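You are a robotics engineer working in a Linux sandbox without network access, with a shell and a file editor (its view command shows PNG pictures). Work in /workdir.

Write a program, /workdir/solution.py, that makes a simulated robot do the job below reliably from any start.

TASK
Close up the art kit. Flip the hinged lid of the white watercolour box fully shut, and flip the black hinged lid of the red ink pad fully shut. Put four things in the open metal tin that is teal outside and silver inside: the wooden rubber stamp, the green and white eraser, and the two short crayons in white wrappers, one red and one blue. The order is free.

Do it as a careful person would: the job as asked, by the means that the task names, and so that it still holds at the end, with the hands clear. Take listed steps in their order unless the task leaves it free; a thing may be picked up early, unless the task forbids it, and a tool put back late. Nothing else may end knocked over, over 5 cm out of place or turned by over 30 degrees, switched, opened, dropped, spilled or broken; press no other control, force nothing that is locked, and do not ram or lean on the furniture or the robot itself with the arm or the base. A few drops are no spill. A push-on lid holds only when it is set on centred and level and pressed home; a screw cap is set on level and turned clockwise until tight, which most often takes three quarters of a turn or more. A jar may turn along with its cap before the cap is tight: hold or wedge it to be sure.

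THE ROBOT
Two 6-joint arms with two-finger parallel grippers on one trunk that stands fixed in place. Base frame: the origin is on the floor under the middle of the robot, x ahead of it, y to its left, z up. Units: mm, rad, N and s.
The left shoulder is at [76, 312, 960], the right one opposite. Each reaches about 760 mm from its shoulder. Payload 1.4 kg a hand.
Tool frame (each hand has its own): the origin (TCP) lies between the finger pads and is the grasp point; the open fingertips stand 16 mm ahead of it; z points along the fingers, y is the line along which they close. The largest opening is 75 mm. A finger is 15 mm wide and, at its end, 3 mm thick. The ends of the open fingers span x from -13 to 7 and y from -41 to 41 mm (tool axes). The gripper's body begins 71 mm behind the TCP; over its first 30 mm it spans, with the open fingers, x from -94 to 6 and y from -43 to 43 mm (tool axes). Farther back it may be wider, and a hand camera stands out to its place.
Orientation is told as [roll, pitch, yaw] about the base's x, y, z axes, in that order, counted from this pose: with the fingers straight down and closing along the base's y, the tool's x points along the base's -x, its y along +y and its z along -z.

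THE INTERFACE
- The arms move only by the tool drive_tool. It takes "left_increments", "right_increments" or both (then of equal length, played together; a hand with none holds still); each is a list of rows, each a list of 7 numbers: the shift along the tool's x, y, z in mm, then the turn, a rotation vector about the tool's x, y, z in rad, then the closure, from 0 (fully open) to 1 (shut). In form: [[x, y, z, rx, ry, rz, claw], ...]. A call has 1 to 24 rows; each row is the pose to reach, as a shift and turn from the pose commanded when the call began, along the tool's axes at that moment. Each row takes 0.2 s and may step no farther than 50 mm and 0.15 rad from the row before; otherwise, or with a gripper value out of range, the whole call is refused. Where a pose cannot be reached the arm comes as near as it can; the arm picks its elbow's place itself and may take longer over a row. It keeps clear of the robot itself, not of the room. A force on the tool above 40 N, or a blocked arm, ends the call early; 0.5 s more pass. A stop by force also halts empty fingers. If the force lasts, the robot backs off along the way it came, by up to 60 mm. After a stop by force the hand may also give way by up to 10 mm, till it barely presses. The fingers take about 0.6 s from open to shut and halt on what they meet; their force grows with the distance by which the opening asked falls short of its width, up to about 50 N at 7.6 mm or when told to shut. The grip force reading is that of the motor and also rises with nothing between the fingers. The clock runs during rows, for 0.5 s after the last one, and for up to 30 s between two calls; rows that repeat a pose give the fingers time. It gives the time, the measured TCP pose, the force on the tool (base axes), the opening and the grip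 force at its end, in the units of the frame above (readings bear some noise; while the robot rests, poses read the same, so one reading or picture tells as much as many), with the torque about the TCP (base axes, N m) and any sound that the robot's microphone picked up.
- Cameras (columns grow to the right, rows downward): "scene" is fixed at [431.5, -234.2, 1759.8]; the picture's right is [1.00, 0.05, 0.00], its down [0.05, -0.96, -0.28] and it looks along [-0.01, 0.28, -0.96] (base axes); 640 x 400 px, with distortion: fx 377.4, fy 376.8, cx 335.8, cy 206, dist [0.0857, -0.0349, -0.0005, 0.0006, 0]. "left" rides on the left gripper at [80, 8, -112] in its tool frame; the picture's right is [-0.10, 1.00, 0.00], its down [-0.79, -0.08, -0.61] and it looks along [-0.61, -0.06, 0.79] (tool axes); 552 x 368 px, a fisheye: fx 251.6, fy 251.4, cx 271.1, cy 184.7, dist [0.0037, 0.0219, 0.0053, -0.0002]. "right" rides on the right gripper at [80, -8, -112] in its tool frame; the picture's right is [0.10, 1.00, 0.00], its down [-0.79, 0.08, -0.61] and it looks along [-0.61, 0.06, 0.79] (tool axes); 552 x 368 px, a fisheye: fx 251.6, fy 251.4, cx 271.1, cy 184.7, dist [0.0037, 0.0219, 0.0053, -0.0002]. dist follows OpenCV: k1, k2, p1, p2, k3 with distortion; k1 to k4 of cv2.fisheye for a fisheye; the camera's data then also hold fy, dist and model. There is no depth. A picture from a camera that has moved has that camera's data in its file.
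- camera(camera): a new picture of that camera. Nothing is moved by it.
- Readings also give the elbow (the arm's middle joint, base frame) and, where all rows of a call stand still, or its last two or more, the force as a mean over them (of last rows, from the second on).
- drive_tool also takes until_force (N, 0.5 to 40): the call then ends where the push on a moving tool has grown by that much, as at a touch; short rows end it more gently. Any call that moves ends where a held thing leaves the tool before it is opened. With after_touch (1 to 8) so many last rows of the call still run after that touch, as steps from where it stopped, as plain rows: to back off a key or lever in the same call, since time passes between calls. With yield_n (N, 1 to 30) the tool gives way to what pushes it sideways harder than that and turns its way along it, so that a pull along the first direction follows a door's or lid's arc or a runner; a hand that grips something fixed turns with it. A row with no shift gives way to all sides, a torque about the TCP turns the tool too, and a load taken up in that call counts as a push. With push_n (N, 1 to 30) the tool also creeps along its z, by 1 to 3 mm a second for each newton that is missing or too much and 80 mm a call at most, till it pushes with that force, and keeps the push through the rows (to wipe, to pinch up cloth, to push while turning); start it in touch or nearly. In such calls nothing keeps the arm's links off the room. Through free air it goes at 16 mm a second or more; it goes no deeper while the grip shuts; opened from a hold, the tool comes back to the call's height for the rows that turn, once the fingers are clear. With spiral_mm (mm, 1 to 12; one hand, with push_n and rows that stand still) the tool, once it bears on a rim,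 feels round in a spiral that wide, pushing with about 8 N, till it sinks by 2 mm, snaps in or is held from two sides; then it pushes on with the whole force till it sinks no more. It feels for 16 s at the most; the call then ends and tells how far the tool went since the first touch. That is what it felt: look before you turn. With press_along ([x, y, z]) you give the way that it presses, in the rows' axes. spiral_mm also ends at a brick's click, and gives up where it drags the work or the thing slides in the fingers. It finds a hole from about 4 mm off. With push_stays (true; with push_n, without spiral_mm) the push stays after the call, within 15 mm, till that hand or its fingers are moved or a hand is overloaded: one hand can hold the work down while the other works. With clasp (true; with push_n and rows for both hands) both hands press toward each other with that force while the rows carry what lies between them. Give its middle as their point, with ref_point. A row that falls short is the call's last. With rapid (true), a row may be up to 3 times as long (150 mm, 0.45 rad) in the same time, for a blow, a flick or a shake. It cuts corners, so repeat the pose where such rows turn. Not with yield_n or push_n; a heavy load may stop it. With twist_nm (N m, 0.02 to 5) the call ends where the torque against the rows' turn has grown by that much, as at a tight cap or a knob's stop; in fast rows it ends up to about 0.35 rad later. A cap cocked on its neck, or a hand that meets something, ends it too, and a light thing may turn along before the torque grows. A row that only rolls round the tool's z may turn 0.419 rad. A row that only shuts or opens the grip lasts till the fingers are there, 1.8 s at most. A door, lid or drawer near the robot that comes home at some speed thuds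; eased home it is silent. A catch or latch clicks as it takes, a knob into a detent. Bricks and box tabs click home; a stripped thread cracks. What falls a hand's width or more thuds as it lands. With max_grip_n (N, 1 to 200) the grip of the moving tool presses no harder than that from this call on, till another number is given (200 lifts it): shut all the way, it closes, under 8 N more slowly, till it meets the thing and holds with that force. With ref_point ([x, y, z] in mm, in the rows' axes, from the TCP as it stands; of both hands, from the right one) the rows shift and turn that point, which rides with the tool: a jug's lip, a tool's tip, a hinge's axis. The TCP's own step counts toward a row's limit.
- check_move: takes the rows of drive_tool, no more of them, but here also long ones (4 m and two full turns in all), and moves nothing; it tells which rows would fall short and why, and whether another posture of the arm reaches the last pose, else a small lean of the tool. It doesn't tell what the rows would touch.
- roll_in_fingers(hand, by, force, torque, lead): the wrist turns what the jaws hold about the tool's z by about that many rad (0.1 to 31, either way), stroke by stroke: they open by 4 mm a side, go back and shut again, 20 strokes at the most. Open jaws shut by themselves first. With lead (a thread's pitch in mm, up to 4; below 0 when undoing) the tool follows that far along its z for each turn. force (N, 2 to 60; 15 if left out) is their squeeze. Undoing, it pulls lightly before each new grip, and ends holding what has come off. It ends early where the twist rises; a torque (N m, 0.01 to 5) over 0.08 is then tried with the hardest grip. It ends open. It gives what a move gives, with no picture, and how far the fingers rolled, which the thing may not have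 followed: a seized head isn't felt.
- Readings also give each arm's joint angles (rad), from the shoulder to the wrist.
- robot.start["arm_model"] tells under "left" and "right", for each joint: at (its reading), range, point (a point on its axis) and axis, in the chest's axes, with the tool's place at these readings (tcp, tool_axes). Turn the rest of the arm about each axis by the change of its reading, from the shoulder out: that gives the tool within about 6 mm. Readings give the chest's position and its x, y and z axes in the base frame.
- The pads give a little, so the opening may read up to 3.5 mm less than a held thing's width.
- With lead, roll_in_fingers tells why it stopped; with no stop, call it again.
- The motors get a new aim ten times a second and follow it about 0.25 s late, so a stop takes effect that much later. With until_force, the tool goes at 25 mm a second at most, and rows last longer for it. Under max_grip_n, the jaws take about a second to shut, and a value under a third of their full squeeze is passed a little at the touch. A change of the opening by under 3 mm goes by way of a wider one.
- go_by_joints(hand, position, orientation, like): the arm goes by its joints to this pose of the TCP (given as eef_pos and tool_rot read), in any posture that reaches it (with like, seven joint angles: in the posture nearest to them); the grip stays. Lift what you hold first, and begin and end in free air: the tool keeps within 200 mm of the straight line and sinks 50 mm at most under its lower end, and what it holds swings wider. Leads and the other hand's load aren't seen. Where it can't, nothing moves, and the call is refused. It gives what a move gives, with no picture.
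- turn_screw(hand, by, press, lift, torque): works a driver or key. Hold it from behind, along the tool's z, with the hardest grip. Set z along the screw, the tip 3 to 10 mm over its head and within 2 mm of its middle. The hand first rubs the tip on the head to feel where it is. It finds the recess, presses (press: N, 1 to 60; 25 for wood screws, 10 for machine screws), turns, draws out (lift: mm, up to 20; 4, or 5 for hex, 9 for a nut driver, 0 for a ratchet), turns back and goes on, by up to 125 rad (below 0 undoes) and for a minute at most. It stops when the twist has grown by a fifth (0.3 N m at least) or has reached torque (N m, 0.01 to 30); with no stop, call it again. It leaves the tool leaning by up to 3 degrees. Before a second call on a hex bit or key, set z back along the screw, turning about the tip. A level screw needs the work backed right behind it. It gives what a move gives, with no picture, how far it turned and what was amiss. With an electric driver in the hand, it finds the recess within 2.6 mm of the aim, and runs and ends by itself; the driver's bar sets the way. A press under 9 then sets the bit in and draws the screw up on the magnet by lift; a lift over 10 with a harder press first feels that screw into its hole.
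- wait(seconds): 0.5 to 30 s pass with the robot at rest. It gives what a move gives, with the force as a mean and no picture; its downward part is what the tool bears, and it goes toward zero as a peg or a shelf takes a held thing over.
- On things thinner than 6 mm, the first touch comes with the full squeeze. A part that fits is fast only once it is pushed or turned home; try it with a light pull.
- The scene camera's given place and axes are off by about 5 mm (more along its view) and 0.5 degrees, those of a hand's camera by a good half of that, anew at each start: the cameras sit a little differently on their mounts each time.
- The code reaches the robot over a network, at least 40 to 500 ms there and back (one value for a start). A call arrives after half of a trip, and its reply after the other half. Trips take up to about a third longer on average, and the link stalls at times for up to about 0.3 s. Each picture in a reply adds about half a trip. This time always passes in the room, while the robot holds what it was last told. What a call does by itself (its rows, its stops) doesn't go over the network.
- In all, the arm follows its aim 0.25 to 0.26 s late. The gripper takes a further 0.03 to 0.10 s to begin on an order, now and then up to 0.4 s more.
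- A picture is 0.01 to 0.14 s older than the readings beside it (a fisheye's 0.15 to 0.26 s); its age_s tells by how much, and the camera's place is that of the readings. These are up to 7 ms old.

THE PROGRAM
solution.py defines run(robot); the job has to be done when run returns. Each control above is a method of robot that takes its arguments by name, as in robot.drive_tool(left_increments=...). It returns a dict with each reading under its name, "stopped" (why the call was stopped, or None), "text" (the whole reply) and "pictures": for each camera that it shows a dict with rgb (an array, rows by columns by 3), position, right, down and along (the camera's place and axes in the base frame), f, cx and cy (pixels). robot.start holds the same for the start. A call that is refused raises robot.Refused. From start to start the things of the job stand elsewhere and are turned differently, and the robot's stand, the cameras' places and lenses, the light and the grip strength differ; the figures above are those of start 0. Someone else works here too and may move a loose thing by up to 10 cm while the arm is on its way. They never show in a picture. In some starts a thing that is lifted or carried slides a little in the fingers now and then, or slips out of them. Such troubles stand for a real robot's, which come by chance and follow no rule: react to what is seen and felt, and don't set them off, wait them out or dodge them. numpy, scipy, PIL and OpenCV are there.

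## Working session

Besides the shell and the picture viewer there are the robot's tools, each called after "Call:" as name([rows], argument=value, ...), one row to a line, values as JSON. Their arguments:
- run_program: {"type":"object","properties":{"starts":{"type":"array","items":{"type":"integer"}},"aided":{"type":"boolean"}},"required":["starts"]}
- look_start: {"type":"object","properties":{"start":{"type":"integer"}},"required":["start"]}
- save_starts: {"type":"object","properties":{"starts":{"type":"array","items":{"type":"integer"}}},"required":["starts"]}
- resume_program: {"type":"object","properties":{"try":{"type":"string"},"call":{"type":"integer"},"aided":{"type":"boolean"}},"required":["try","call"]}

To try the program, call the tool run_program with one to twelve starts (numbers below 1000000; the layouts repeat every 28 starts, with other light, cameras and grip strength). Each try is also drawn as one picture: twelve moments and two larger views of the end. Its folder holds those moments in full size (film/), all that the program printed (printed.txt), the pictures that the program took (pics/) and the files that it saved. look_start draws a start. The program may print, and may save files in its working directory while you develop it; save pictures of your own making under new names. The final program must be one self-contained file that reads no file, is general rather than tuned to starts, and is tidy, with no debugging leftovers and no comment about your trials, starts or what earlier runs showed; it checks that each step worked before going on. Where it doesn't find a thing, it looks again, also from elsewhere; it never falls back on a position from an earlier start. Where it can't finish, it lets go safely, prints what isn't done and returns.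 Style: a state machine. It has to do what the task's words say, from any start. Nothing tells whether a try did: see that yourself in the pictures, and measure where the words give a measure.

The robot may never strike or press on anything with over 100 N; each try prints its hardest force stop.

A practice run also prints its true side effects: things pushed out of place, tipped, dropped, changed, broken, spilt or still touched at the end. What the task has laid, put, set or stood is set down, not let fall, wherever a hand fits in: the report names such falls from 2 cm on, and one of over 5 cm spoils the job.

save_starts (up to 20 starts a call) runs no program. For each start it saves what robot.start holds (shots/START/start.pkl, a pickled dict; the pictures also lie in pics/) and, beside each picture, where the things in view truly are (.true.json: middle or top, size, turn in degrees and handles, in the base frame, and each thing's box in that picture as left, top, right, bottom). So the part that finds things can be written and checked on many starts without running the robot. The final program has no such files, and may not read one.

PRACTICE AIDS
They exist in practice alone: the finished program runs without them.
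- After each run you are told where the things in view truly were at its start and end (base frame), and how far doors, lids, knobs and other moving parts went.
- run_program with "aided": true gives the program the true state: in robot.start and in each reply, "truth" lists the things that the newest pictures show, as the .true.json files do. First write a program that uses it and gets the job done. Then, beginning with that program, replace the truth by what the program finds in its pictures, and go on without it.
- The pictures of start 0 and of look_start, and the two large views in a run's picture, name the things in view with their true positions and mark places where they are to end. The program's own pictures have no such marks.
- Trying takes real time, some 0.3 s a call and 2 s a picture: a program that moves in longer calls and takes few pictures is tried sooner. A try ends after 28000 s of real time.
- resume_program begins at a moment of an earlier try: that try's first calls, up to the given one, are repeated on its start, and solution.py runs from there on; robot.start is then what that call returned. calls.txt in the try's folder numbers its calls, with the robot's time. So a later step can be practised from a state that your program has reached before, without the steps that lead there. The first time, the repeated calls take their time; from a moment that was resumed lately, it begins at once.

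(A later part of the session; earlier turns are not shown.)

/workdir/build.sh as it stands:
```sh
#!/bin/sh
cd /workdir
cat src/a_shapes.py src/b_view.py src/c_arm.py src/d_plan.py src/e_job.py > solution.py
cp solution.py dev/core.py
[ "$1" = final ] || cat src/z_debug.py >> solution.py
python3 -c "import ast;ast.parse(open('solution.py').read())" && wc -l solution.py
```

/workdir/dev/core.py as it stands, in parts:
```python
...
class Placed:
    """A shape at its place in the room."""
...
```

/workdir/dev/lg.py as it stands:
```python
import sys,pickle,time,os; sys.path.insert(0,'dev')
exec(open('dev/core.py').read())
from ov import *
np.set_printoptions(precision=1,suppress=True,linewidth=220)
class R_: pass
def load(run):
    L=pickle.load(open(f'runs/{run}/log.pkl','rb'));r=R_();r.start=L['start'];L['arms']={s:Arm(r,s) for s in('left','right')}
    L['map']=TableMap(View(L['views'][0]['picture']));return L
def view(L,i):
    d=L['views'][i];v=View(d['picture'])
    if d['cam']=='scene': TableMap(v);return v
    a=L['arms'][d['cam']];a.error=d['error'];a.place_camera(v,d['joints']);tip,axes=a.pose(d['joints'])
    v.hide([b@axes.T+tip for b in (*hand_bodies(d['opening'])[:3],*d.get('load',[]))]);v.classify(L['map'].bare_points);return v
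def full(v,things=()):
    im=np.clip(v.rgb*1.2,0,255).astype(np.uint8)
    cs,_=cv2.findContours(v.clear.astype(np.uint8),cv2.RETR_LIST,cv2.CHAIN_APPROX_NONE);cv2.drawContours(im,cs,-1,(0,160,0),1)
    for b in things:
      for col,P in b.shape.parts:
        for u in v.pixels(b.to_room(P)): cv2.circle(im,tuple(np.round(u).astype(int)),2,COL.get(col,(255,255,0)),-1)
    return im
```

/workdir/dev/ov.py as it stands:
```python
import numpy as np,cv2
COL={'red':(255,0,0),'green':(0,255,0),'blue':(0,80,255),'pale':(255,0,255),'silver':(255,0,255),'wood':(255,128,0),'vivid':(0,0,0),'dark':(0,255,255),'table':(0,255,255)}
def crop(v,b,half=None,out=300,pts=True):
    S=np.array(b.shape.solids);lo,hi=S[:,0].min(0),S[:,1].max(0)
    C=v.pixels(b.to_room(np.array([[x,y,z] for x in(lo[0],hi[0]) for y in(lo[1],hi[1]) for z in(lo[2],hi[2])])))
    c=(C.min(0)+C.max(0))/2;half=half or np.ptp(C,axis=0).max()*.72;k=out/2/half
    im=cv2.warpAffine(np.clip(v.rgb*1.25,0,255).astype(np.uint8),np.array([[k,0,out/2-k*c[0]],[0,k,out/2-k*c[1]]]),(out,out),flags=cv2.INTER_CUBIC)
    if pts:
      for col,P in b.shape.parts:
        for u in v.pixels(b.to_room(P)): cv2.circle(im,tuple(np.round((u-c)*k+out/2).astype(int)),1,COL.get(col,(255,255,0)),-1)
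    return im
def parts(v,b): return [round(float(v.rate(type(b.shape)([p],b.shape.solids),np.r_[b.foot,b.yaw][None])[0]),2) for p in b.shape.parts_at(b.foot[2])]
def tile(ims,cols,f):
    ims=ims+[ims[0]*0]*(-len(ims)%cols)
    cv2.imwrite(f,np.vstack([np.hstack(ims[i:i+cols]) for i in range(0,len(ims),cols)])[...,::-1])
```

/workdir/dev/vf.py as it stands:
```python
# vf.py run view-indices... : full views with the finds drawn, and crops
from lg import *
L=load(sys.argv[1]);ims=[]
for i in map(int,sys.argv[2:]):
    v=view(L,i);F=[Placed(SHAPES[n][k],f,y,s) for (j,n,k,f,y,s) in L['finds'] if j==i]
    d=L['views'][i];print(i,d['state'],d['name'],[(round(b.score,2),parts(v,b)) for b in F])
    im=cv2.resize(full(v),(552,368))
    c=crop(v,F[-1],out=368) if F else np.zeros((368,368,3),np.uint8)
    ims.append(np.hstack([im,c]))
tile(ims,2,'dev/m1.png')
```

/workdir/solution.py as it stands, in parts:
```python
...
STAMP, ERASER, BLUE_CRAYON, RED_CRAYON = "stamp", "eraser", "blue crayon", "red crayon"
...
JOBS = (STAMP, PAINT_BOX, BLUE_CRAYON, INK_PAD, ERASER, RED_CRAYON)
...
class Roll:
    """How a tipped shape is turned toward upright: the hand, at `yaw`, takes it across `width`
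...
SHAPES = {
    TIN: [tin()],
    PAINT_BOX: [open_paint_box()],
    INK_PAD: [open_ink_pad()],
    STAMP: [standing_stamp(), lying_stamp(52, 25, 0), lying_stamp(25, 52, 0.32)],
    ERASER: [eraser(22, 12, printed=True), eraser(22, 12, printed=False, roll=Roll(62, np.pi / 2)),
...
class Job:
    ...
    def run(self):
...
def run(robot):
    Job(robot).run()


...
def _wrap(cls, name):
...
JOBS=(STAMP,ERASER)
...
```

```bash
cd /workdir && python3 dev/sm.py 013 && grep -v "^ *$" runs/013_start1/printed.txt | grep -v "look#" | cut -c1-200 | sed -n '1,200p' | grep -v "^\[.*\(choose\|survey\)" | tail -120
```

```text
== 013_start1

stamp@3: sta .99(2,-6) sta 1(2,-6) g[-10 0 -1.1] w22.7 {thud} {stamp: TEST DROP} RECOVER@14 T-16.8 sta .79(383,-621)
stamp@24: {stamp: out of both arms' reach} RECOVER@24 SEARCH@25 sta2 .79(46,-828) {v8 stamp NOT FOUND 0.70} sta2 .75(41,-598) sta2 .80(16,-696) sta2 .82(33,-1217) sta2 .72(316,-1162) sta2 .73(314,-1038) sta2 .93(64,-632)
stamp@42: sta2 .92 sta2 .73 sta2 .89(-14,-551) sta2 .73(1,-603) {stamp: does not stay in place} RECOVER@52 sta2 .82(212,-448)
eraser@55: era 1(0,-5) era 1(0,-5) g[-10 0 -85.2] T-4.8 w21.4 {eraser: TEST DROP} RECOVER@69 T-5.1 era1 1(0,-4)
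eraser@78: era1 1(-1,-5) era1 1(-1,-5) g[-10 0 60.6] T-4.9 w21.4 T-4.0
eraser@103: era1 .99(-2,-5) era1 1(-1,-6) g[32 0 -112.6] T-3.7 w61.5 T-6.2 era2 1(-1,-6)
stamp@125: sta2 .82 sta2 .89(164,-472) sta2 .89(169,-472) sta2 .90(174,-461) g[-10 0 -41.5] w0.0 {stamp: the fingers shut to 0 mm} RECOVER@137 sta2 .81(212,-448)
stamp@141: sta2 .79 sta2 .91(160,-490) sta2 .91(165,-489) sta2 .92(163,-484) g[-10 0 -6.5] w0.0 {stamp: the fingers shut to 0 mm} RECOVER@153 sta2 .82(212,-448)
stamp@156: sta2 .78 sta2 .89(161,-473) sta2 .89(168,-474) sta2 .87(168,-471) g[-10 0 -25.6] w0.0 {stamp: the fingers shut to 0 mm} RECOVER@168 sta2 .81(212,-448)
eraser@171: era2 1(-1,-7) era2 1(-2,-6) g[32 0 -112.6] w61.5 T-6.1 era 1(0,-6)
eraser@191: era 1(0,-6) era 1(-1,-6) g[-10 0 -21.6] T-4.2 w21.6 T-5.4 era 1(0,-6)
stamp@217: sta2 .80 sta2 .90(162,-473) sta2 .88(169,-473) sta2 .87(169,-470) g[-10 0 -27.4] w0.0 {stamp: the fingers shut to 0 mm} RECOVER@229 sta2 .81(77,-580)
stamp@232: sta2 .91(160,-478) sta2 .92(173,-461) sta2 .95 sta2 .96 sta2 .89(184,-449) {stamp: does not stay in place} RECOVER@243 sta2 .82(212,-448)
stamp@246: sta2 .81 sta2 .90(163,-475) sta2 .92(175,-456) sta2 .91 sta2 .96 {stamp: does not stay in place} RECOVER@257 sta2 .82
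stamp@261: sta2 .78 sta2 .89(162,-489) sta2 .93(170,-469) sta2 .92(179,-456) {stamp: does not stay in place} RECOVER@270 sta2 .82(212,-448)
stamp@272: sta2 .82 sta2 .89(161,-492) sta2 .91(173,-493) sta2 .90(172,-507) sta2 .94(55,-462) {stamp: does not stay in place} RECOVER@283 sta2 .82(78,-582)
stamp@286: sta2 .92(161,-493) sta2 .94(166,-488) sta2 .93(164,-485) g[-10 0 -4.9] w0.0 {stamp: the fingers shut to 0 mm} RECOVER@295 sta2 .82(212,-448)
stamp@298: sta2 .79 sta2 .80(54,-642) sta2 .91 sta1 .87 {stamp: does not stay in place} RECOVER@307 sta2 .81
stamp@311: sta2 .77 sta2 .89(168,-447) sta2 .90(178,-458) sta2 .91 sta2 .96 {stamp: does not stay in place} RECOVER@322 sta2 .81 END t=882 cpu=315 {Not done: the paint box is not shut; the ink pad is not shut; the stamp is not in the tin; the blue crayon is not in the tin; the red crayon is not in} {}
[78] t=200 cpu=70 view_thing eraser 
    v23 eraser/1 1.00 (best 1.00 stay 1.00) [ 477.8 -249.2  750. ] 240 true-diff [-1.2 -5.2] 0 tilt 180 by 0.00/1.00/0.00
    v24 eraser/1 1.00 (best 1.00 stay 1.00) [ 477.6 -249.3  750. ] 241 true-diff [-1.4 -5.3] 1 tilt 180 by 0.00/1.00/0.00
[83] t=216 cpu=71 grip eraser [-10.    0.   60.6] [ 0.7 -0.   1.2] 50
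  touch -4.9 short 6.1 xy [1.1 0.4] F [-0.1, -1.8, 5.3]
  fingers 0 -> 21.4 17.9 N z 746.3
[90] t=229 cpu=71 carry eraser open 21.4
[93] t=235 cpu=73 set_down eraser open 21.4
  touch -4.0 short 7.0 xy [-0.2  1.1] F [-2.4, 1.0, 5.9]
  fingers 36 -> 36.4 0.1 N z 749.5
[103] t=252 cpu=79 view_thing eraser 
    v27 eraser/1 0.99 (best 0.99 stay 0.99) [ 427.4 -431.   750. ] 158 true-diff [-1.6 -5. ] -0 tilt 180 by 0.00/0.99/0.00
    v28 eraser/1 1.00 (best 1.00 stay 1.00) [ 427.7 -431.8  750. ] 157 true-diff [-1.3 -5.8] -1 tilt 180 by 0.00/1.00/0.00
[107] t=265 cpu=81 grip eraser [  32.     0.  -112.6] [-0.  -2.6  3.2] 75.0
  touch -3.7 short 7.3 xy [-0.5  0.8] F [-0.7, 0.4, 3.8]
  fingers 0 -> 61.5 18.0 N z 748.7
[114] t=277 cpu=81 roll eraser 
  touch -6.2 short 4.8 xy [-0.3  0.2] F [-0.8, 0.0, 4.7]
  fingers 75.0 -> 75.0 0.2 N z 753.8
    v29 eraser/2 1.00 (best 1.00 stay 1.00) [ 429.3 -431.5  750. ] 154 true-diff [-0.7 -5.5] -4 tilt 90 by 0.79/0.99/1.00
[125] t=296 cpu=86 view_thing stamp 
    v30 stamp/2 0.82 (best 0.82 stay 0.73) [405.6 247.2 750. ] 182  by 0.71/0.72/0.82
    v31 stamp/2 0.89 (best 0.90 stay 0.84) [475.5 269.5 750. ] 338 true-diff [ 163.5 -472.5] 25 tilt 88 by 0.90/0.80/0.89
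    v32 stamp/2 0.89 (best 0.90 stay 0.80) [481.3 269.7 750. ] 336 true-diff [ 169.3 -472.3] 23 tilt 88 by 0.83/0.78/0.90
    v33 stamp/2 0.90 (best 0.90 stay 0.78) [485.7 280.8 750. ] 319 true-diff [ 173.7 -461.2] 6 tilt 88 by 0.77/0.80/0.90
[134] t=326 cpu=97 grip stamp [-10.    0.  -41.5] [-1.   0.  19.1] 53
  fingers 0 -> 0.0 10.3 N z 765.4
stamp: the fingers shut to 0 mm
[137] t=336 cpu=97 recover stamp 
    v34 stamp/2 0.81 (best 0.81 stay 0.77) [524.2 293.8 750. ] 269 true-diff [ 212.2 -448.2] -44 tilt 88 by 0.79/0.72/0.81
[141] t=344 cpu=103 view_thing stamp 
    v35 stamp/2 0.79 (best 0.79 stay 0.74) [402.3 249.1 750. ] 189  by 0.71/0.71/0.79
    v36 stamp/2 0.91 (best 0.91 stay 0.80) [472.3 251.8 750. ] 359 true-diff [ 160.3 -490.2] 46 tilt 88 by 0.71/0.77/0.91
    v37 stamp/2 0.91 (best 0.91 stay 0.84) [477.4 252.9 750. ] 357 true-diff [ 165.4 -489.1] 44 tilt 88 by 0.88/0.80/0.91
    v38 stamp/2 0.92 (best 0.92 stay 0.81) [475.2 258.1 750. ] 354 true-diff [ 163.2 -483.9] 41 tilt 88 by 0.85/0.82/0.92
[150] t=373 cpu=112 grip stamp [-10.    0.   -6.5] [-1.   0.  19.1] 53
  fingers 0 -> 0.0 17.3 N z 766.6
stamp: the fingers shut to 0 mm
[153] t=383 cpu=112 recover stamp 
    v39 stamp/2 0.82 (best 0.82 stay 0.77) [524.3 293.6 750. ] 270 true-diff [ 212.3 -448.4] -43 tilt 88 by 0.79/0.72/0.82
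[156] t=388 cpu=118 view_thing stamp 
    v40 stamp/2 0.78 (best 0.78 stay 0.72) [404.1 251.7 750. ] 189  by 0.74/0.74/0.78
    v41 stamp/2 0.89 (best 0.89 stay 0.86) [473.3 268.9 750. ] 340 true-diff [ 161.3 -473.1] 27 tilt 88 by 0.72/0.76/0.89
    v42 stamp/2 0.89 (best 0.90 stay 0.90) [479.8 268.3 750. ] 340 true-diff [ 167.8 -473.7] 27 tilt 88 by 0.84/0.79/0.90
    v43 stamp/2 0.87 (best 0.87 stay 0.81) [480.5 271.3 750. ] 334 true-diff [ 168.5 -470.7] 21 tilt 88 by 0.80/0.79/0.87
[165] t=420 cpu=130 grip stamp [-10.    0.  -25.6] [-1.   0.  19.1] 53
  fingers 0 -> 0.0 11.6 N z 766.1
stamp: the fingers shut to 0 mm
[168] t=429 cpu=130 recover stamp 
    v44 stamp/2 0.81 (best 0.81 stay 0.77) [524.3 293.7 750. ] 269 true-diff [ 212.3 -448.3] -44 tilt 88 by 0.79/0.72/0.81
[171] t=434 cpu=136 view_thing eraser 
    v45 eraser/2 1.00 (best 1.00 stay 1.00) [ 429.2 -432.6  750. ] 159 true-diff [-0.8 -6.6] 1 tilt 90 by 0.00/0.00/1.00
    v46 eraser/2 1.00 (best 1.00 stay 1.00) [ 428.3 -431.9  750. ] 157 true-diff [-1.7 -5.9] -1 tilt 90 by 0.00/0.00/1.00
[175] t=447 cpu=138 grip eraser [  32.     0.  -112.6] [-0.  -2.6  6.8] 75.0
  fingers 0 -> 61.5 18.0 N z 753.5
[180] t=457 cpu=138 roll eraser 
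  touch -6.1 short 4.9 xy [-1.   0.9] F [-1.2, 0.6, 5.3]
  fingers 75.0 -> 74.5 0.0 N z 750.8
    v47 eraser/0 1.00 (best 1.00 stay 0.99) [ 429.1 -432.8  750. ] 155 true-diff [ 0.1 -5.8] -3 tilt 0 by 1.00/0.80/0.99
[191] t=476 cpu=145 view_thing eraser 
    v48 eraser/0 1.00 (best 1.00 stay 1.00) [ 428.6 -432.7  750. ] 158 true-diff [-0.4 -5.7] 0 tilt 0 by 1.00/0.00/0.00
    v49 eraser/0 1.00 (best 1.00 stay 1.00) [ 428.2 -432.8  750. ] 158 true-diff [-0.8 -5.8] 0 tilt 0 by 1.00/0.00/0.00
[195] t=489 cpu=147 grip eraser [-10.    0.  -21.6] [ 0.7 -0.   1.2] 50
  touch -4.2 short 6.8 xy [ 1.1 -0.9] F [-1.5, -0.2, 7.2]
  fingers 0 -> 21.6 17.8 N z 746.5
[202] t=504 cpu=147 carry eraser open 21.4
[204] t=508 cpu=148 set_down eraser open 21.4
  touch -5.4 short 5.6 xy [1.5 1.8] F [-1.2, -0.8, 4.2]
  fingers 36 -> 36.4 0.0 N z 751.5
[211] t=520 cpu=149 check_tin eraser 
    v51 eraser/0 1.00 (best 1.00 stay 1.00) [ 443.7 -102.9  754. ] 554 true-diff [-0.3 -5.9] -2 tilt 0 by 1.00/0.00/0.00
[217] t=530 cpu=157 view_thing stamp 
    v53 stamp/2 0.80 (best 0.80 stay 0.73) [406.5 248.7 750. ] 183  by 0.72/0.72/0.80
    v54 stamp/2 0.90 (best 0.90 stay 0.85) [474.5 268.7 750. ] 339 true-diff [ 162.5 -473.3] 26 tilt 88 by 0.87/0.76/0.90
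    v55 stamp/2 0.88 (best 0.89 stay 0.84) [481.  268.6 750. ] 339 true-diff [ 169.  -473.4] 26 tilt 88 by 0.82/0.78/0.89
    v56 stamp/2 0.87 (best 0.89 stay 0.82) [480.8 272.3 750. ] 333 true-diff [ 168.8 -469.7] 20 tilt 88 by 0.78/0.76/0.89
[226] t=564 cpu=170 grip stamp [-10.    0.  -27.4] [-1.   0.  19.1] 53
  fingers 0 -> 0.0 16.3 N z 767.5
stamp: the fingers shut to 0 mm
[229] t=574 cpu=170 recover stamp 
    v57 stamp/2 0.81 (best 0.81 stay 0.77) [389.  161.8 750. ] 155 true-diff [  77.  -580.2] -158 tilt 88 by 0.79/0.72/0.81
[232] t=580 cpu=179 view_thing stamp 
    v58 stamp/2 0.91 (best 0.91 stay 0.90) [472.3 263.8 750. ] 345 true-diff [ 160.3 -478.2] 32 tilt 88 by 0.71/0.76/0.91
    v59 stamp/2 0.92 (best 0.92 stay 0.83) [485.2 280.8 750. ] 320 true-diff [ 173.2 -461.2] 7 tilt 88 by 0.84/0.78/0.92
    v60 stamp/2 0.95 (best 0.95 stay 0.85) [495.5 289.7 750. ] 302  by 0.77/0.78/0.95
    v61 stamp/2 0.96 (best 0.96 stay 0.90) [373.1 288.7 750. ] 264  by 0.82/0.89/0.96
    v62 stamp/2 0.89 (best 0.89 stay 0.82) [496.1 293.  750. ] 298 true-diff [ 184.1 -449. ] -15 tilt 88 by 0.77/0.76/0.89
stamp: does not stay in place
[243] t=614 cpu=193 recover stamp 
    v63 stamp/2 0.82 (best 0.82 stay 0.75) [524.  293.7 750. ] 270 true-diff [ 212.  -448.3] -43 tilt 88 by 0.79/0.72/0.82
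[246] t=626 cpu=198 view_thing stamp 
    v64 stamp/2 0.81 (best 0.81 stay 0.72) [407.  249.2 750. ] 183  by 0.71/0.73/0.81
    v65 stamp/2 0.90 (best 0.90 stay 0.87) [474.7 267.4 750. ] 340 true-diff [ 162.7 -474.6] 27 tilt 88 by 0.88/0.77/0.90
    v66 stamp/2 0.92 (best 0.92 stay 0.83) [487.2 285.5 750. ] 314 true-diff [ 175.2 -456.5] 1 tilt 88 by 0.83/0.78/0.92
    v67 stamp/2 0.91 (best 0.91 stay 0.88) [498.5 291.2 750. ] 297  by 0.77/0.81/0.91
    v68 stamp/2 0.96 (best 0.96 stay 0.88) [376.6 286.5 750. ] 261  by 0.81/0.88/0.96
stamp: does not stay in place
[257] t=661 cpu=213 recover stamp 
    v69 stamp/2 0.82 (best 0.82 stay 0.75) [524.2 293.6 750. ] 269  by 0.79/0.72/0.82
[261] t=672 cpu=219 view_thing stamp 
    v70 stamp/2 0.78 (best 0.78 stay 0.71) [405. 251. 750.] 188  by 0.71/0.73/0.78
    v71 stamp/2 0.89 (best 0.89 stay 0.80) [474.2 252.9 750. ] -2 true-diff [ 162.2 -489.1] 45 tilt 88 by 0.72/0.76/0.89
    v72 stamp/2 0.93 (best 0.93 stay 0.83) [482.1 273.  750. ] 331 true-diff [ 170.1 -469. ] 18 tilt 88 by 0.87/0.80/0.93
    v73 stamp/2 0.92 (best 0.92 stay 0.85) [491.3 286.3 750. ] 311 true-diff [ 179.3 -455.7] -2 tilt 88 by 0.77/0.76/0.92
stamp: does not stay in place
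[270] t=703 cpu=231 recover stamp 
    v74 stamp/2 0.82 (best 0.82 stay 0.77) [524.1 293.7 750. ] 270 true-diff [ 212.1 -448.3] -43 tilt 88 by 0.79/0.72/0.82
[272] t=710 cpu=237 view_thing stamp 
    v75 stamp/2 0.82 (best 0.82 stay 0.71) [405.7 250.7 750. ] 182  by 0.71/0.73/0.82
    v76 stamp/2 0.89 (best 0.89 stay 0.83) [473.  250.2 750. ] -1 true-diff [ 161.  -491.8] 46 tilt 88 by 0.88/0.76/0.89
    v77 stamp/2 0.91 (best 0.91 stay 0.84) [484.7 249.3 750. ] 38 true-diff [ 172.7 -492.7] 85 tilt 88 by 0.88/0.82/0.91
    v78 stamp/2 0.90 (best 0.90 stay 0.82) [483.8 235.3 750. ] 23 true-diff [ 171.8 -506.7] 70 tilt 88 by 0.89/0.77/0.90
    v79 stamp/2 0.94 (best 0.94 stay 0.53) [367.4 280.3 750. ] 98 true-diff [  55.4 -461.7] 145 tilt 88 by 0.89/0.84/0.94
stamp: does not stay in place
[283] t=747 cpu=252 recover stamp 
    v80 stamp/2 0.82 (best 0.82 stay 0.77) [389.5 159.9 750. ] 153 true-diff [  77.5 -582.1] -160 tilt 88 by 0.79/0.72/0.82
[286] t=756 cpu=260 view_thing stamp 
    v81 stamp/2 0.92 (best 0.92 stay 0.77) [472.6 249.  750. ] 361 true-diff [ 160.6 -493. ] 48 tilt 88 by 0.67/0.72/0.92
    v82 stamp/2 0.94 (best 0.94 stay 0.85) [477.6 253.8 750. ] 359 true-diff [ 165.6 -488.2] 46 tilt 88 by 0.89/0.81/0.94
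    v83 stamp/2 0.93 (best 0.93 stay 0.93) [476.5 257.  750. ] 355 true-diff [ 164.5 -485. ] 42 tilt 88 by 0.82/0.74/0.93
```

View /workdir/runs/013_start1/film.png

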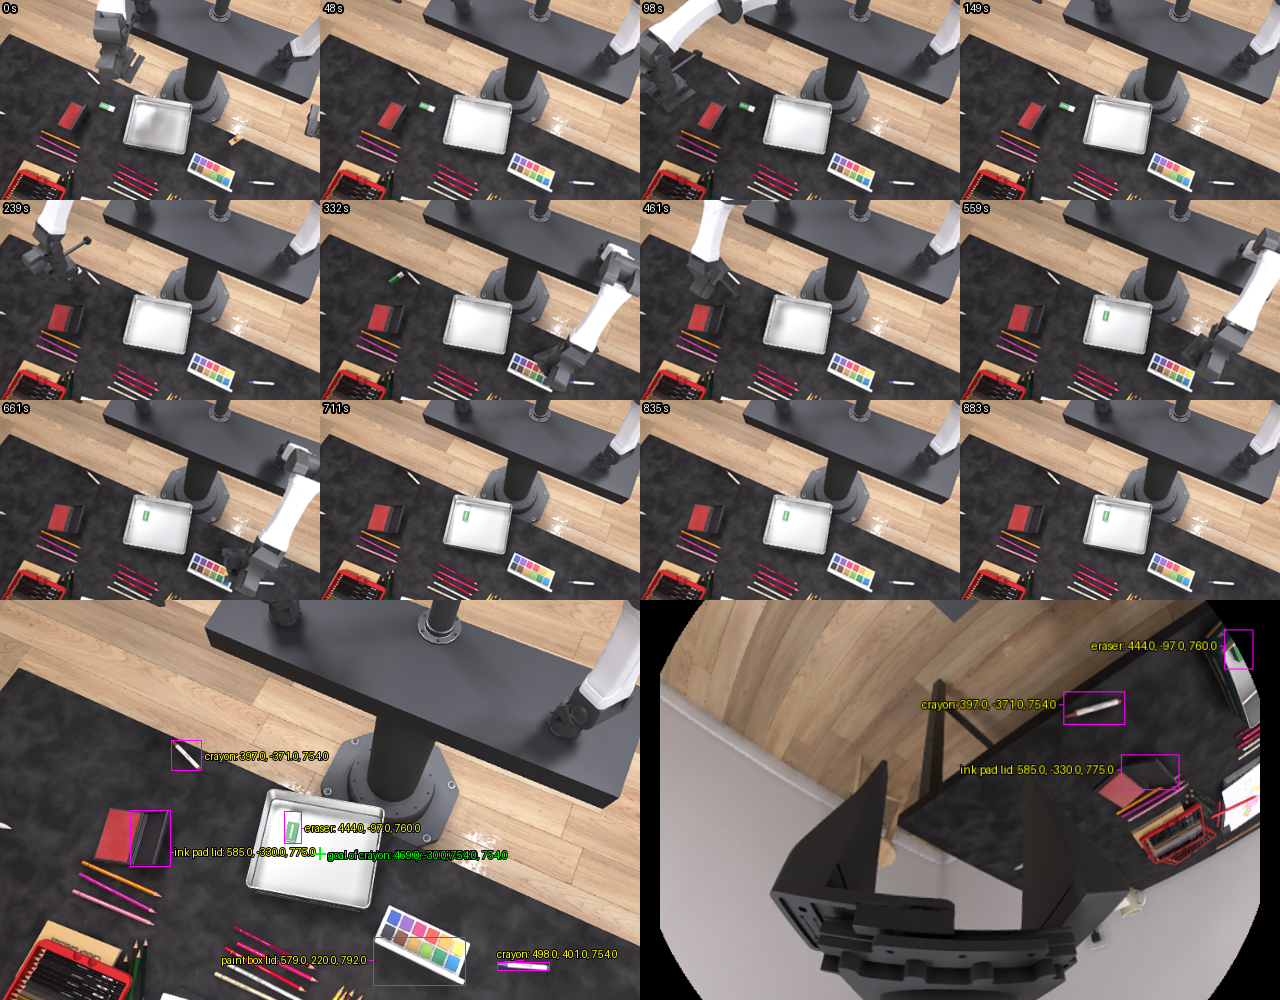

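```bash
cd /workdir && export OMP_NUM_THREADS=1 OPENBLAS_NUM_THREADS=1 && python3 dev/vf.py 013_start1 31 34 35 57 61 60 27 46
```

```text
31 view_thing stamp [(np.float64(0.89), [0.98, 0.61, 0.98, 0.88, 0.9])]
34 survey stamp [(np.float64(0.95), [1.0, 0.72, 0.99, 1.0, 1.0, 0.98]), (np.float64(0.81), [0.97, 0.53, 0.94, 0.97, 0.74]), (np.float64(1.0), [1.0, 1.0, 0.99, 0.99])]
35 view_thing stamp [(np.float64(0.79), [0.96, 0.94, 0.48, 0.65, 1.0])]
57 survey stamp [(np.float64(0.95), [1.0, 0.72, 0.99, 1.0, 1.0, 0.98]), (np.float64(0.81), [0.81, 0.82, 0.59, 0.91, 0.99]), (np.float64(1.0), [1.0, 1.0, 1.0])]
61 view_thing stamp [(np.float64(0.96), [0.99, 0.88, 0.95, 0.95, 0.99])]
60 view_thing stamp [(np.float64(0.95), [1.0, 0.75, 0.99, 0.97, 0.98])]
27 view_thing eraser [(np.float64(0.99), [1.0, 1.0, 0.99, 0.96])]
46 view_thing eraser [(np.float64(1.0), [1.0, 1.0, 1.0, 1.0])]
```

View /workdir/dev/m1.png

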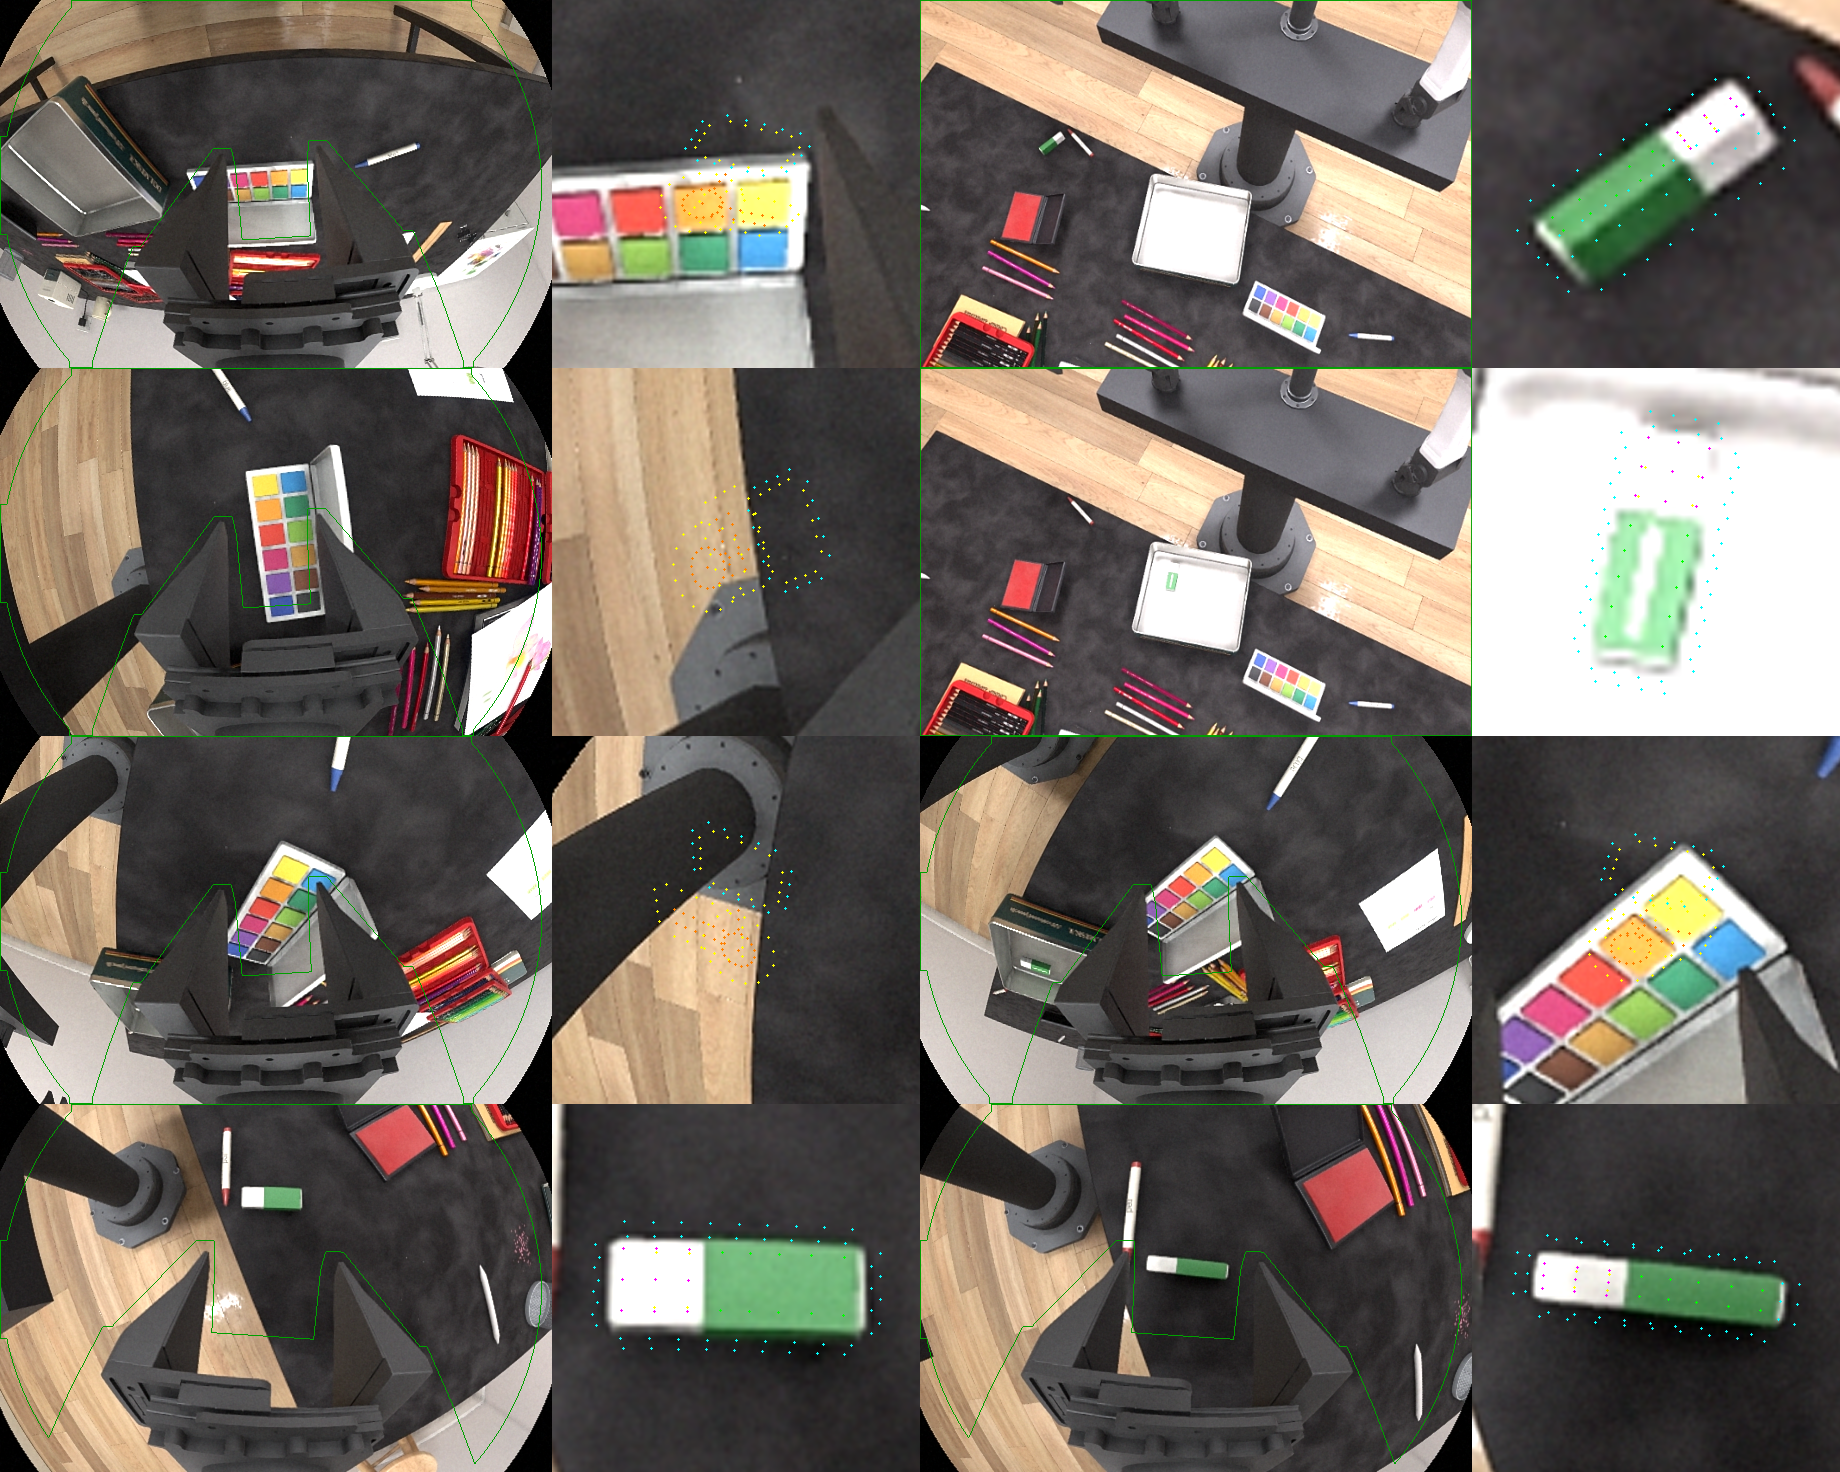

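```bash
cd /workdir && cat > dev/fixture2.py <<'E'
# fixture2.py yaw_deg : solution.py that first lays the standing stamp on a side (practice only)
import sys,subprocess
subprocess.run(['./build.sh'])
open('solution.py','a').write(f'''

object.__setattr__(SHAPES[STAMP][0],"roll",Roll(24,np.radians({sys.argv[1]})))
@_wrap(Job,"roll")
def _(f,s):
    o=f(s); object.__setattr__(SHAPES[STAMP][0],"roll",None); return o
@_wrap(Job,"__init__")
def _(f,s,r):
    f(s,r); s.attempts.update({{n:99 for n in JOBS if n!=STAMP}}); s.attempts[STAMP]=5
''')
E
python3 dev/fixture2.py 90
```

```text
1393 solution.py
```

Call:
run_program(starts=[2], aided=true)

```text
start 2: the program ran to its end; ended at 203 s after 107 calls; force stops 0; side effects: none; picture: runs/014_start2/film.png
truly, at the start (base frame, mm): paint box lid middle [579.0, 270.0, 792.0], turned to 95.0 degrees (shut 0.0, open 180.0); ink pad lid middle [580.0, -258.0, 793.0], turned to 100.1 degrees (shut 0.0, open 180.0); rubber stamp middle [456.0, 227.0, 784.0], turned 43.0 degrees; tin top [462.0, 50.0, 754.0], turned -96.0 degrees; eraser middle [508.0, -216.0, 756.0], turned -38.0 degrees; crayon middle [430.0, 363.0, 754.0], turned 137.0 degrees; crayon middle [383.0, -142.0, 754.0], turned -75.0 degrees; pencil tin middle [462.0, 50.0, 778.0], turned -96.0 degrees; ink pad middle [580.0, -306.0, 756.0], turned 0.0 degrees; box of watercolours middle [536.0, 270.0, 756.0], turned -90.0 degrees; mulberry pencil middle [666.0, 28.0, 754.0], turned -91.0 degrees
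truly, at the end (base frame, mm): paint box lid middle [579.0, 270.0, 792.0], turned to 95.0 degrees (shut 0.0, open 180.0); ink pad lid middle [580.0, -258.0, 793.0], turned to 100.1 degrees (shut 0.0, open 180.0); rubber stamp middle [425.0, 115.0, 788.0], turned -52.0 degrees; tin top [462.0, 50.0, 754.0], turned -96.0 degrees; eraser middle [508.0, -216.0, 756.0], turned -38.0 degrees; crayon middle [430.0, 363.0, 754.0], turned 137.0 degrees; crayon middle [383.0, -142.0, 754.0], turned -75.0 degrees
truly, parts that move: paint box lid turns from 0 (shut) to 180 (open) degrees: 95 at the start, 95 to 95 on the way, 95 at the end; ink pad lid turns from 0 (shut) to 180 (open) degrees: 100.1 at the start, 100.1 to 100.1 on the way, 100.1 at the end; binder clip's jaw turns from 0 (shut) to 40 (open) degrees: -0 at the start, -0 to -0 on the way, -0 at the end
```

```bash
cd /workdir && python3 dev/fixture2.py 0
```

```text
1393 solution.py
```

Call:
run_program(starts=[8], aided=true)

```text
start 8: the program ran to its end; ended at 180 s after 85 calls; force stops 0; side effects: none; picture: runs/015_start8/film.png
truly, at the start (base frame, mm): paint box lid middle [629.0, 270.0, 792.0], turned to 95.0 degrees (shut 0.0, open 180.0); ink pad lid middle [630.0, -258.0, 793.0], turned to 100.1 degrees (shut 0.0, open 180.0); rubber stamp middle [440.0, 199.0, 784.0], turned -131.0 degrees; tin top [562.0, 18.0, 754.0], turned -11.0 degrees; eraser middle [566.0, -152.0, 756.0], turned 11.0 degrees; crayon middle [500.0, 369.0, 754.0], turned 40.0 degrees; crayon middle [485.0, -217.0, 754.0], turned -28.0 degrees; pencil tin middle [562.0, 18.0, 778.0], turned -11.0 degrees; ink pad middle [630.0, -306.0, 756.0], turned 0.0 degrees; box of watercolours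 middle [586.0, 270.0, 756.0], turned -90.0 degrees
truly, at the end (base frame, mm): paint box lid middle [629.0, 270.0, 792.0], turned to 95.0 degrees (shut 0.0, open 180.0); ink pad lid middle [630.0, -258.0, 793.0], turned to 100.1 degrees (shut 0.0, open 180.0); rubber stamp middle [496.0, 75.0, 788.0], turned -124.0 degrees; tin top [562.0, 18.0, 754.0], turned -11.0 degrees; eraser middle [566.0, -152.0, 756.0], turned 11.0 degrees; crayon middle [500.0, 369.0, 754.0], turned 40.0 degrees; crayon middle [485.0, -217.0, 754.0], turned -28.0 degrees
truly, parts that move: paint box lid turns from 0 (shut) to 180 (open) degrees: 95 at the start, 95 to 95 on the way, 95 at the end; ink pad lid turns from 0 (shut) to 180 (open) degrees: 100.1 at the start, 100.1 to 100.1 on the way, 100.1 at the end; binder clip's jaw turns from 0 (shut) to 40 (open) degrees: -0 at the start, -0 to -0 on the way, -0 at the end
```

```bash
cd /workdir && python3 dev/sm.py 014 015; for r in 014_start2 015_start8; do grep "stamp/" runs/$r/printed.txt | cut -c1-160; done
```

```text
== 014_start2

stamp@3: sta .99(-12,5) sta .99(-12,5) g[-10 0 12.] w21.7 T-1.5
stamp@23: sta 1(-11,5) sta 1(-11,5) g[-10 0 22.7] w21.7 T-1.2
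stamp@43: sta .99(-8,6) sta .99(-8,6) g[32 0 113.6] w23.8 T-8.5 sta1 .99(-20,31)
stamp@62: sta1 1(-20,30) sta1 1(-20,30) g[32 0 -65.6] w51.5 T5.9 sta .99(-9,6)
stamp@82: sta 1(-8,6) sta .99(-8,6) g[-10 0 54.8] w21.1 T-3.7 sta 1(-13,4) END t=202 cpu=36 {Not done: the paint box is not shut; the ink pad is not shut; the eraser is not in the tin; the blue crayon is not in the tin; the red crayon is not i} {}
== 015_start8

stamp@3: sta .99(-4,-3) sta .99(-5,-4) g[-10 0 -9.9] w21.1 T-4.1
stamp@24: sta 1(-4,-4) sta 1(-4,-3) g[32 0 111.5] w23.5 T-5.8 sta2 .99(-12,20)
stamp@44: sta2 1(-12,19) sta2 1(-12,20) g[32 0 -72.9] w21.4 T-0.9 sta .98(-3,-6)
stamp@63: sta .99(-4,-4) sta .99(-5,-4) g[-10 0 47.9] w21.1 T-1.9 sta .99(-5,-4) END t=179 cpu=50 {Not done: the paint box is not shut; the ink pad is not shut; the eraser is not in the tin; the blue crayon is not in the tin; the red crayon is not i} {}
    v2 stamp/0 0.99 (best 0.99 stay 0.86) [444.7 231.4 750. ] 42 true-diff [-11.3   4.4] -1 tilt 0 by 0.99/0.78/0.89
    v3 stamp/0 0.99 (best 0.99 stay 0.99) [444.5 231.9 750. ] 42 true-diff [-11.5   4.9] -1 tilt 0 by 0.99/0.00/0.00
    v4 stamp/0 0.99 (best 0.99 stay 0.99) [444.2 232.  750. ] 42 true-diff [-11.8   5. ] -1 tilt 0 by 0.99/0.00/0.00
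    v7 stamp/0 1.00 (best 1.00 stay 1.00) [424.1 430.  750. ] 23 true-diff [-10.9   5. ] -1 tilt 0 by 1.00/0.00/0.00
    v8 stamp/0 1.00 (best 1.00 stay 1.00) [424.4 430.2 750. ] 23 true-diff [-10.6   5.2] -1 tilt 0 by 1.00/0.00/0.00
    v11 stamp/0 0.99 (best 0.99 stay 0.99) [429.  505.9 750. ] 23 true-diff [-8.   5.9] -1 tilt 0 by 0.99/0.00/0.00
    v12 stamp/0 0.99 (best 0.99 stay 0.99) [429.3 506.3 750. ] 24 true-diff [-7.7  6.3] -0 tilt 0 by 0.99/0.00/0.00
    v13 stamp/1 0.99 (best 0.99 stay 0.97) [415.8 540.  750. ] 295 true-diff [-20.2  31. ] -90 tilt 88 by 0.90/0.99/0.98
    v14 stamp/1 1.00 (best 1.00 stay 1.00) [416.  538.5 750. ] 294 true-diff [-20.   29.5] -91 tilt 88 by 0.00/1.00/0.00
    v15 stamp/1 1.00 (best 1.00 stay 1.00) [415.6 539.2 750. ] 294 true-diff [-20.4  30.2] -91 tilt 88 by 0.00/1.00/0.00
    v16 stamp/0 0.99 (best 0.99 stay 0.98) [410.4 544.5 750. ] 24 true-diff [-8.6  6.5] -1 tilt 0 by 0.99/0.84/0.98
    v17 stamp/0 1.00 (best 1.00 stay 1.00) [411.5 544.1 750. ] 24 true-diff [-7.5  6.1] -1 tilt 0 by 1.00/0.00/0.00
    v18 stamp/0 0.99 (best 0.99 stay 0.99) [411.3 544.5 750. ] 25 true-diff [-7.7  6.5] -0 tilt 0 by 0.99/0.00/0.00
    v20 stamp/0 1.00 (best 1.00 stay 1.00) [412.4 118.7 754. ] 310 true-diff [-12.6   3.7] 2 tilt 0 by 1.00/0.00/0.00
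    v2 stamp/0 0.91 (best 0.91 stay 0.76) [436.2 195.3 750. ] 50 true-diff [-3.8 -3.7] -179 tilt 0 by 0.91/0.72/0.87
    v3 stamp/0 0.99 (best 0.99 stay 0.99) [436.1 196.1 750. ] 50 true-diff [-3.9 -2.9] -179 tilt 0 by 0.99/0.00/0.00
    v4 stamp/0 0.99 (best 0.99 stay 0.99) [435.4 195.5 750. ] 50 true-diff [-4.6 -3.5] -179 tilt 0 by 0.99/0.00/0.00
    v7 stamp/0 1.00 (best 1.00 stay 1.00) [476.2 434.7 750. ] 112 true-diff [-3.8 -4.3] -180 tilt 0 by 1.00/0.00/0.00
    v8 stamp/0 1.00 (best 1.00 stay 1.00) [475.6 436.1 750. ] 111 true-diff [-4.4 -2.9] 179 tilt 0 by 1.00/0.00/0.00
    v9 stamp/2 0.99 (best 0.99 stay 0.85) [472.5 450.6 750. ] 288 true-diff [-11.5  19.6] -179 tilt 108 by 0.88/0.91/0.99
    v10 stamp/2 1.00 (best 1.00 stay 1.00) [472.1 450.1 750. ] 287 true-diff [-11.9  19.1] -180 tilt 108 by 0.00/0.00/1.00
    v11 stamp/2 1.00 (best 1.00 stay 1.00) [472.1 450.7 750. ] 287 true-diff [-11.9  19.7] -180 tilt 108 by 0.00/0.00/1.00
    v12 stamp/0 0.98 (best 0.98 stay 0.85) [467.6 467.  750. ] 286 true-diff [-3.4 -6. ] -1 tilt 0 by 0.98/0.80/0.93
    v13 stamp/0 0.99 (best 0.99 stay 0.99) [466.6 469.3 750. ] 287 true-diff [-4.4 -3.7] -0 tilt 0 by 0.99/0.00/0.00
    v14 stamp/0 0.99 (best 0.99 stay 0.99) [466.1 468.9 750. ] 288 true-diff [-4.9 -4.1] 1 tilt 0 by 0.99/0.00/0.00
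    v16 stamp/0 0.99 (best 0.99 stay 0.99) [491.3  70.7 754. ] 239 true-diff [-4.7 -4.3] 3 tilt 0 by 0.99/0.00/0.00
```

```bash
cd /workdir && export OMP_NUM_THREADS=1 OPENBLAS_NUM_THREADS=1 && cat > dev/vs.py <<'E'
from lg import *
import copy
ims=[]
for run,idx in (('014_start2',(13,14,15,16,17,20)),('015_start8',(9,10,11,12,13,16))):
    L=load(run)
    for i in idx:
        v=view(L,i);b=[Placed(SHAPES[n][k],f,y,s) for (j,n,k,f,y,s) in L['finds'] if j==i and n==STAMP][-1]
        w=copy.copy(v);w.rgb=np.repeat(v.colours['wood'][...,None]*200,3,2)
        ims.append(np.hstack([crop(v,b,out=280),crop(w,b,out=280,pts=False)]))
tile(ims,3,'dev/m1.png')
E
python3 dev/vs.py
```

```text
(no output)
```

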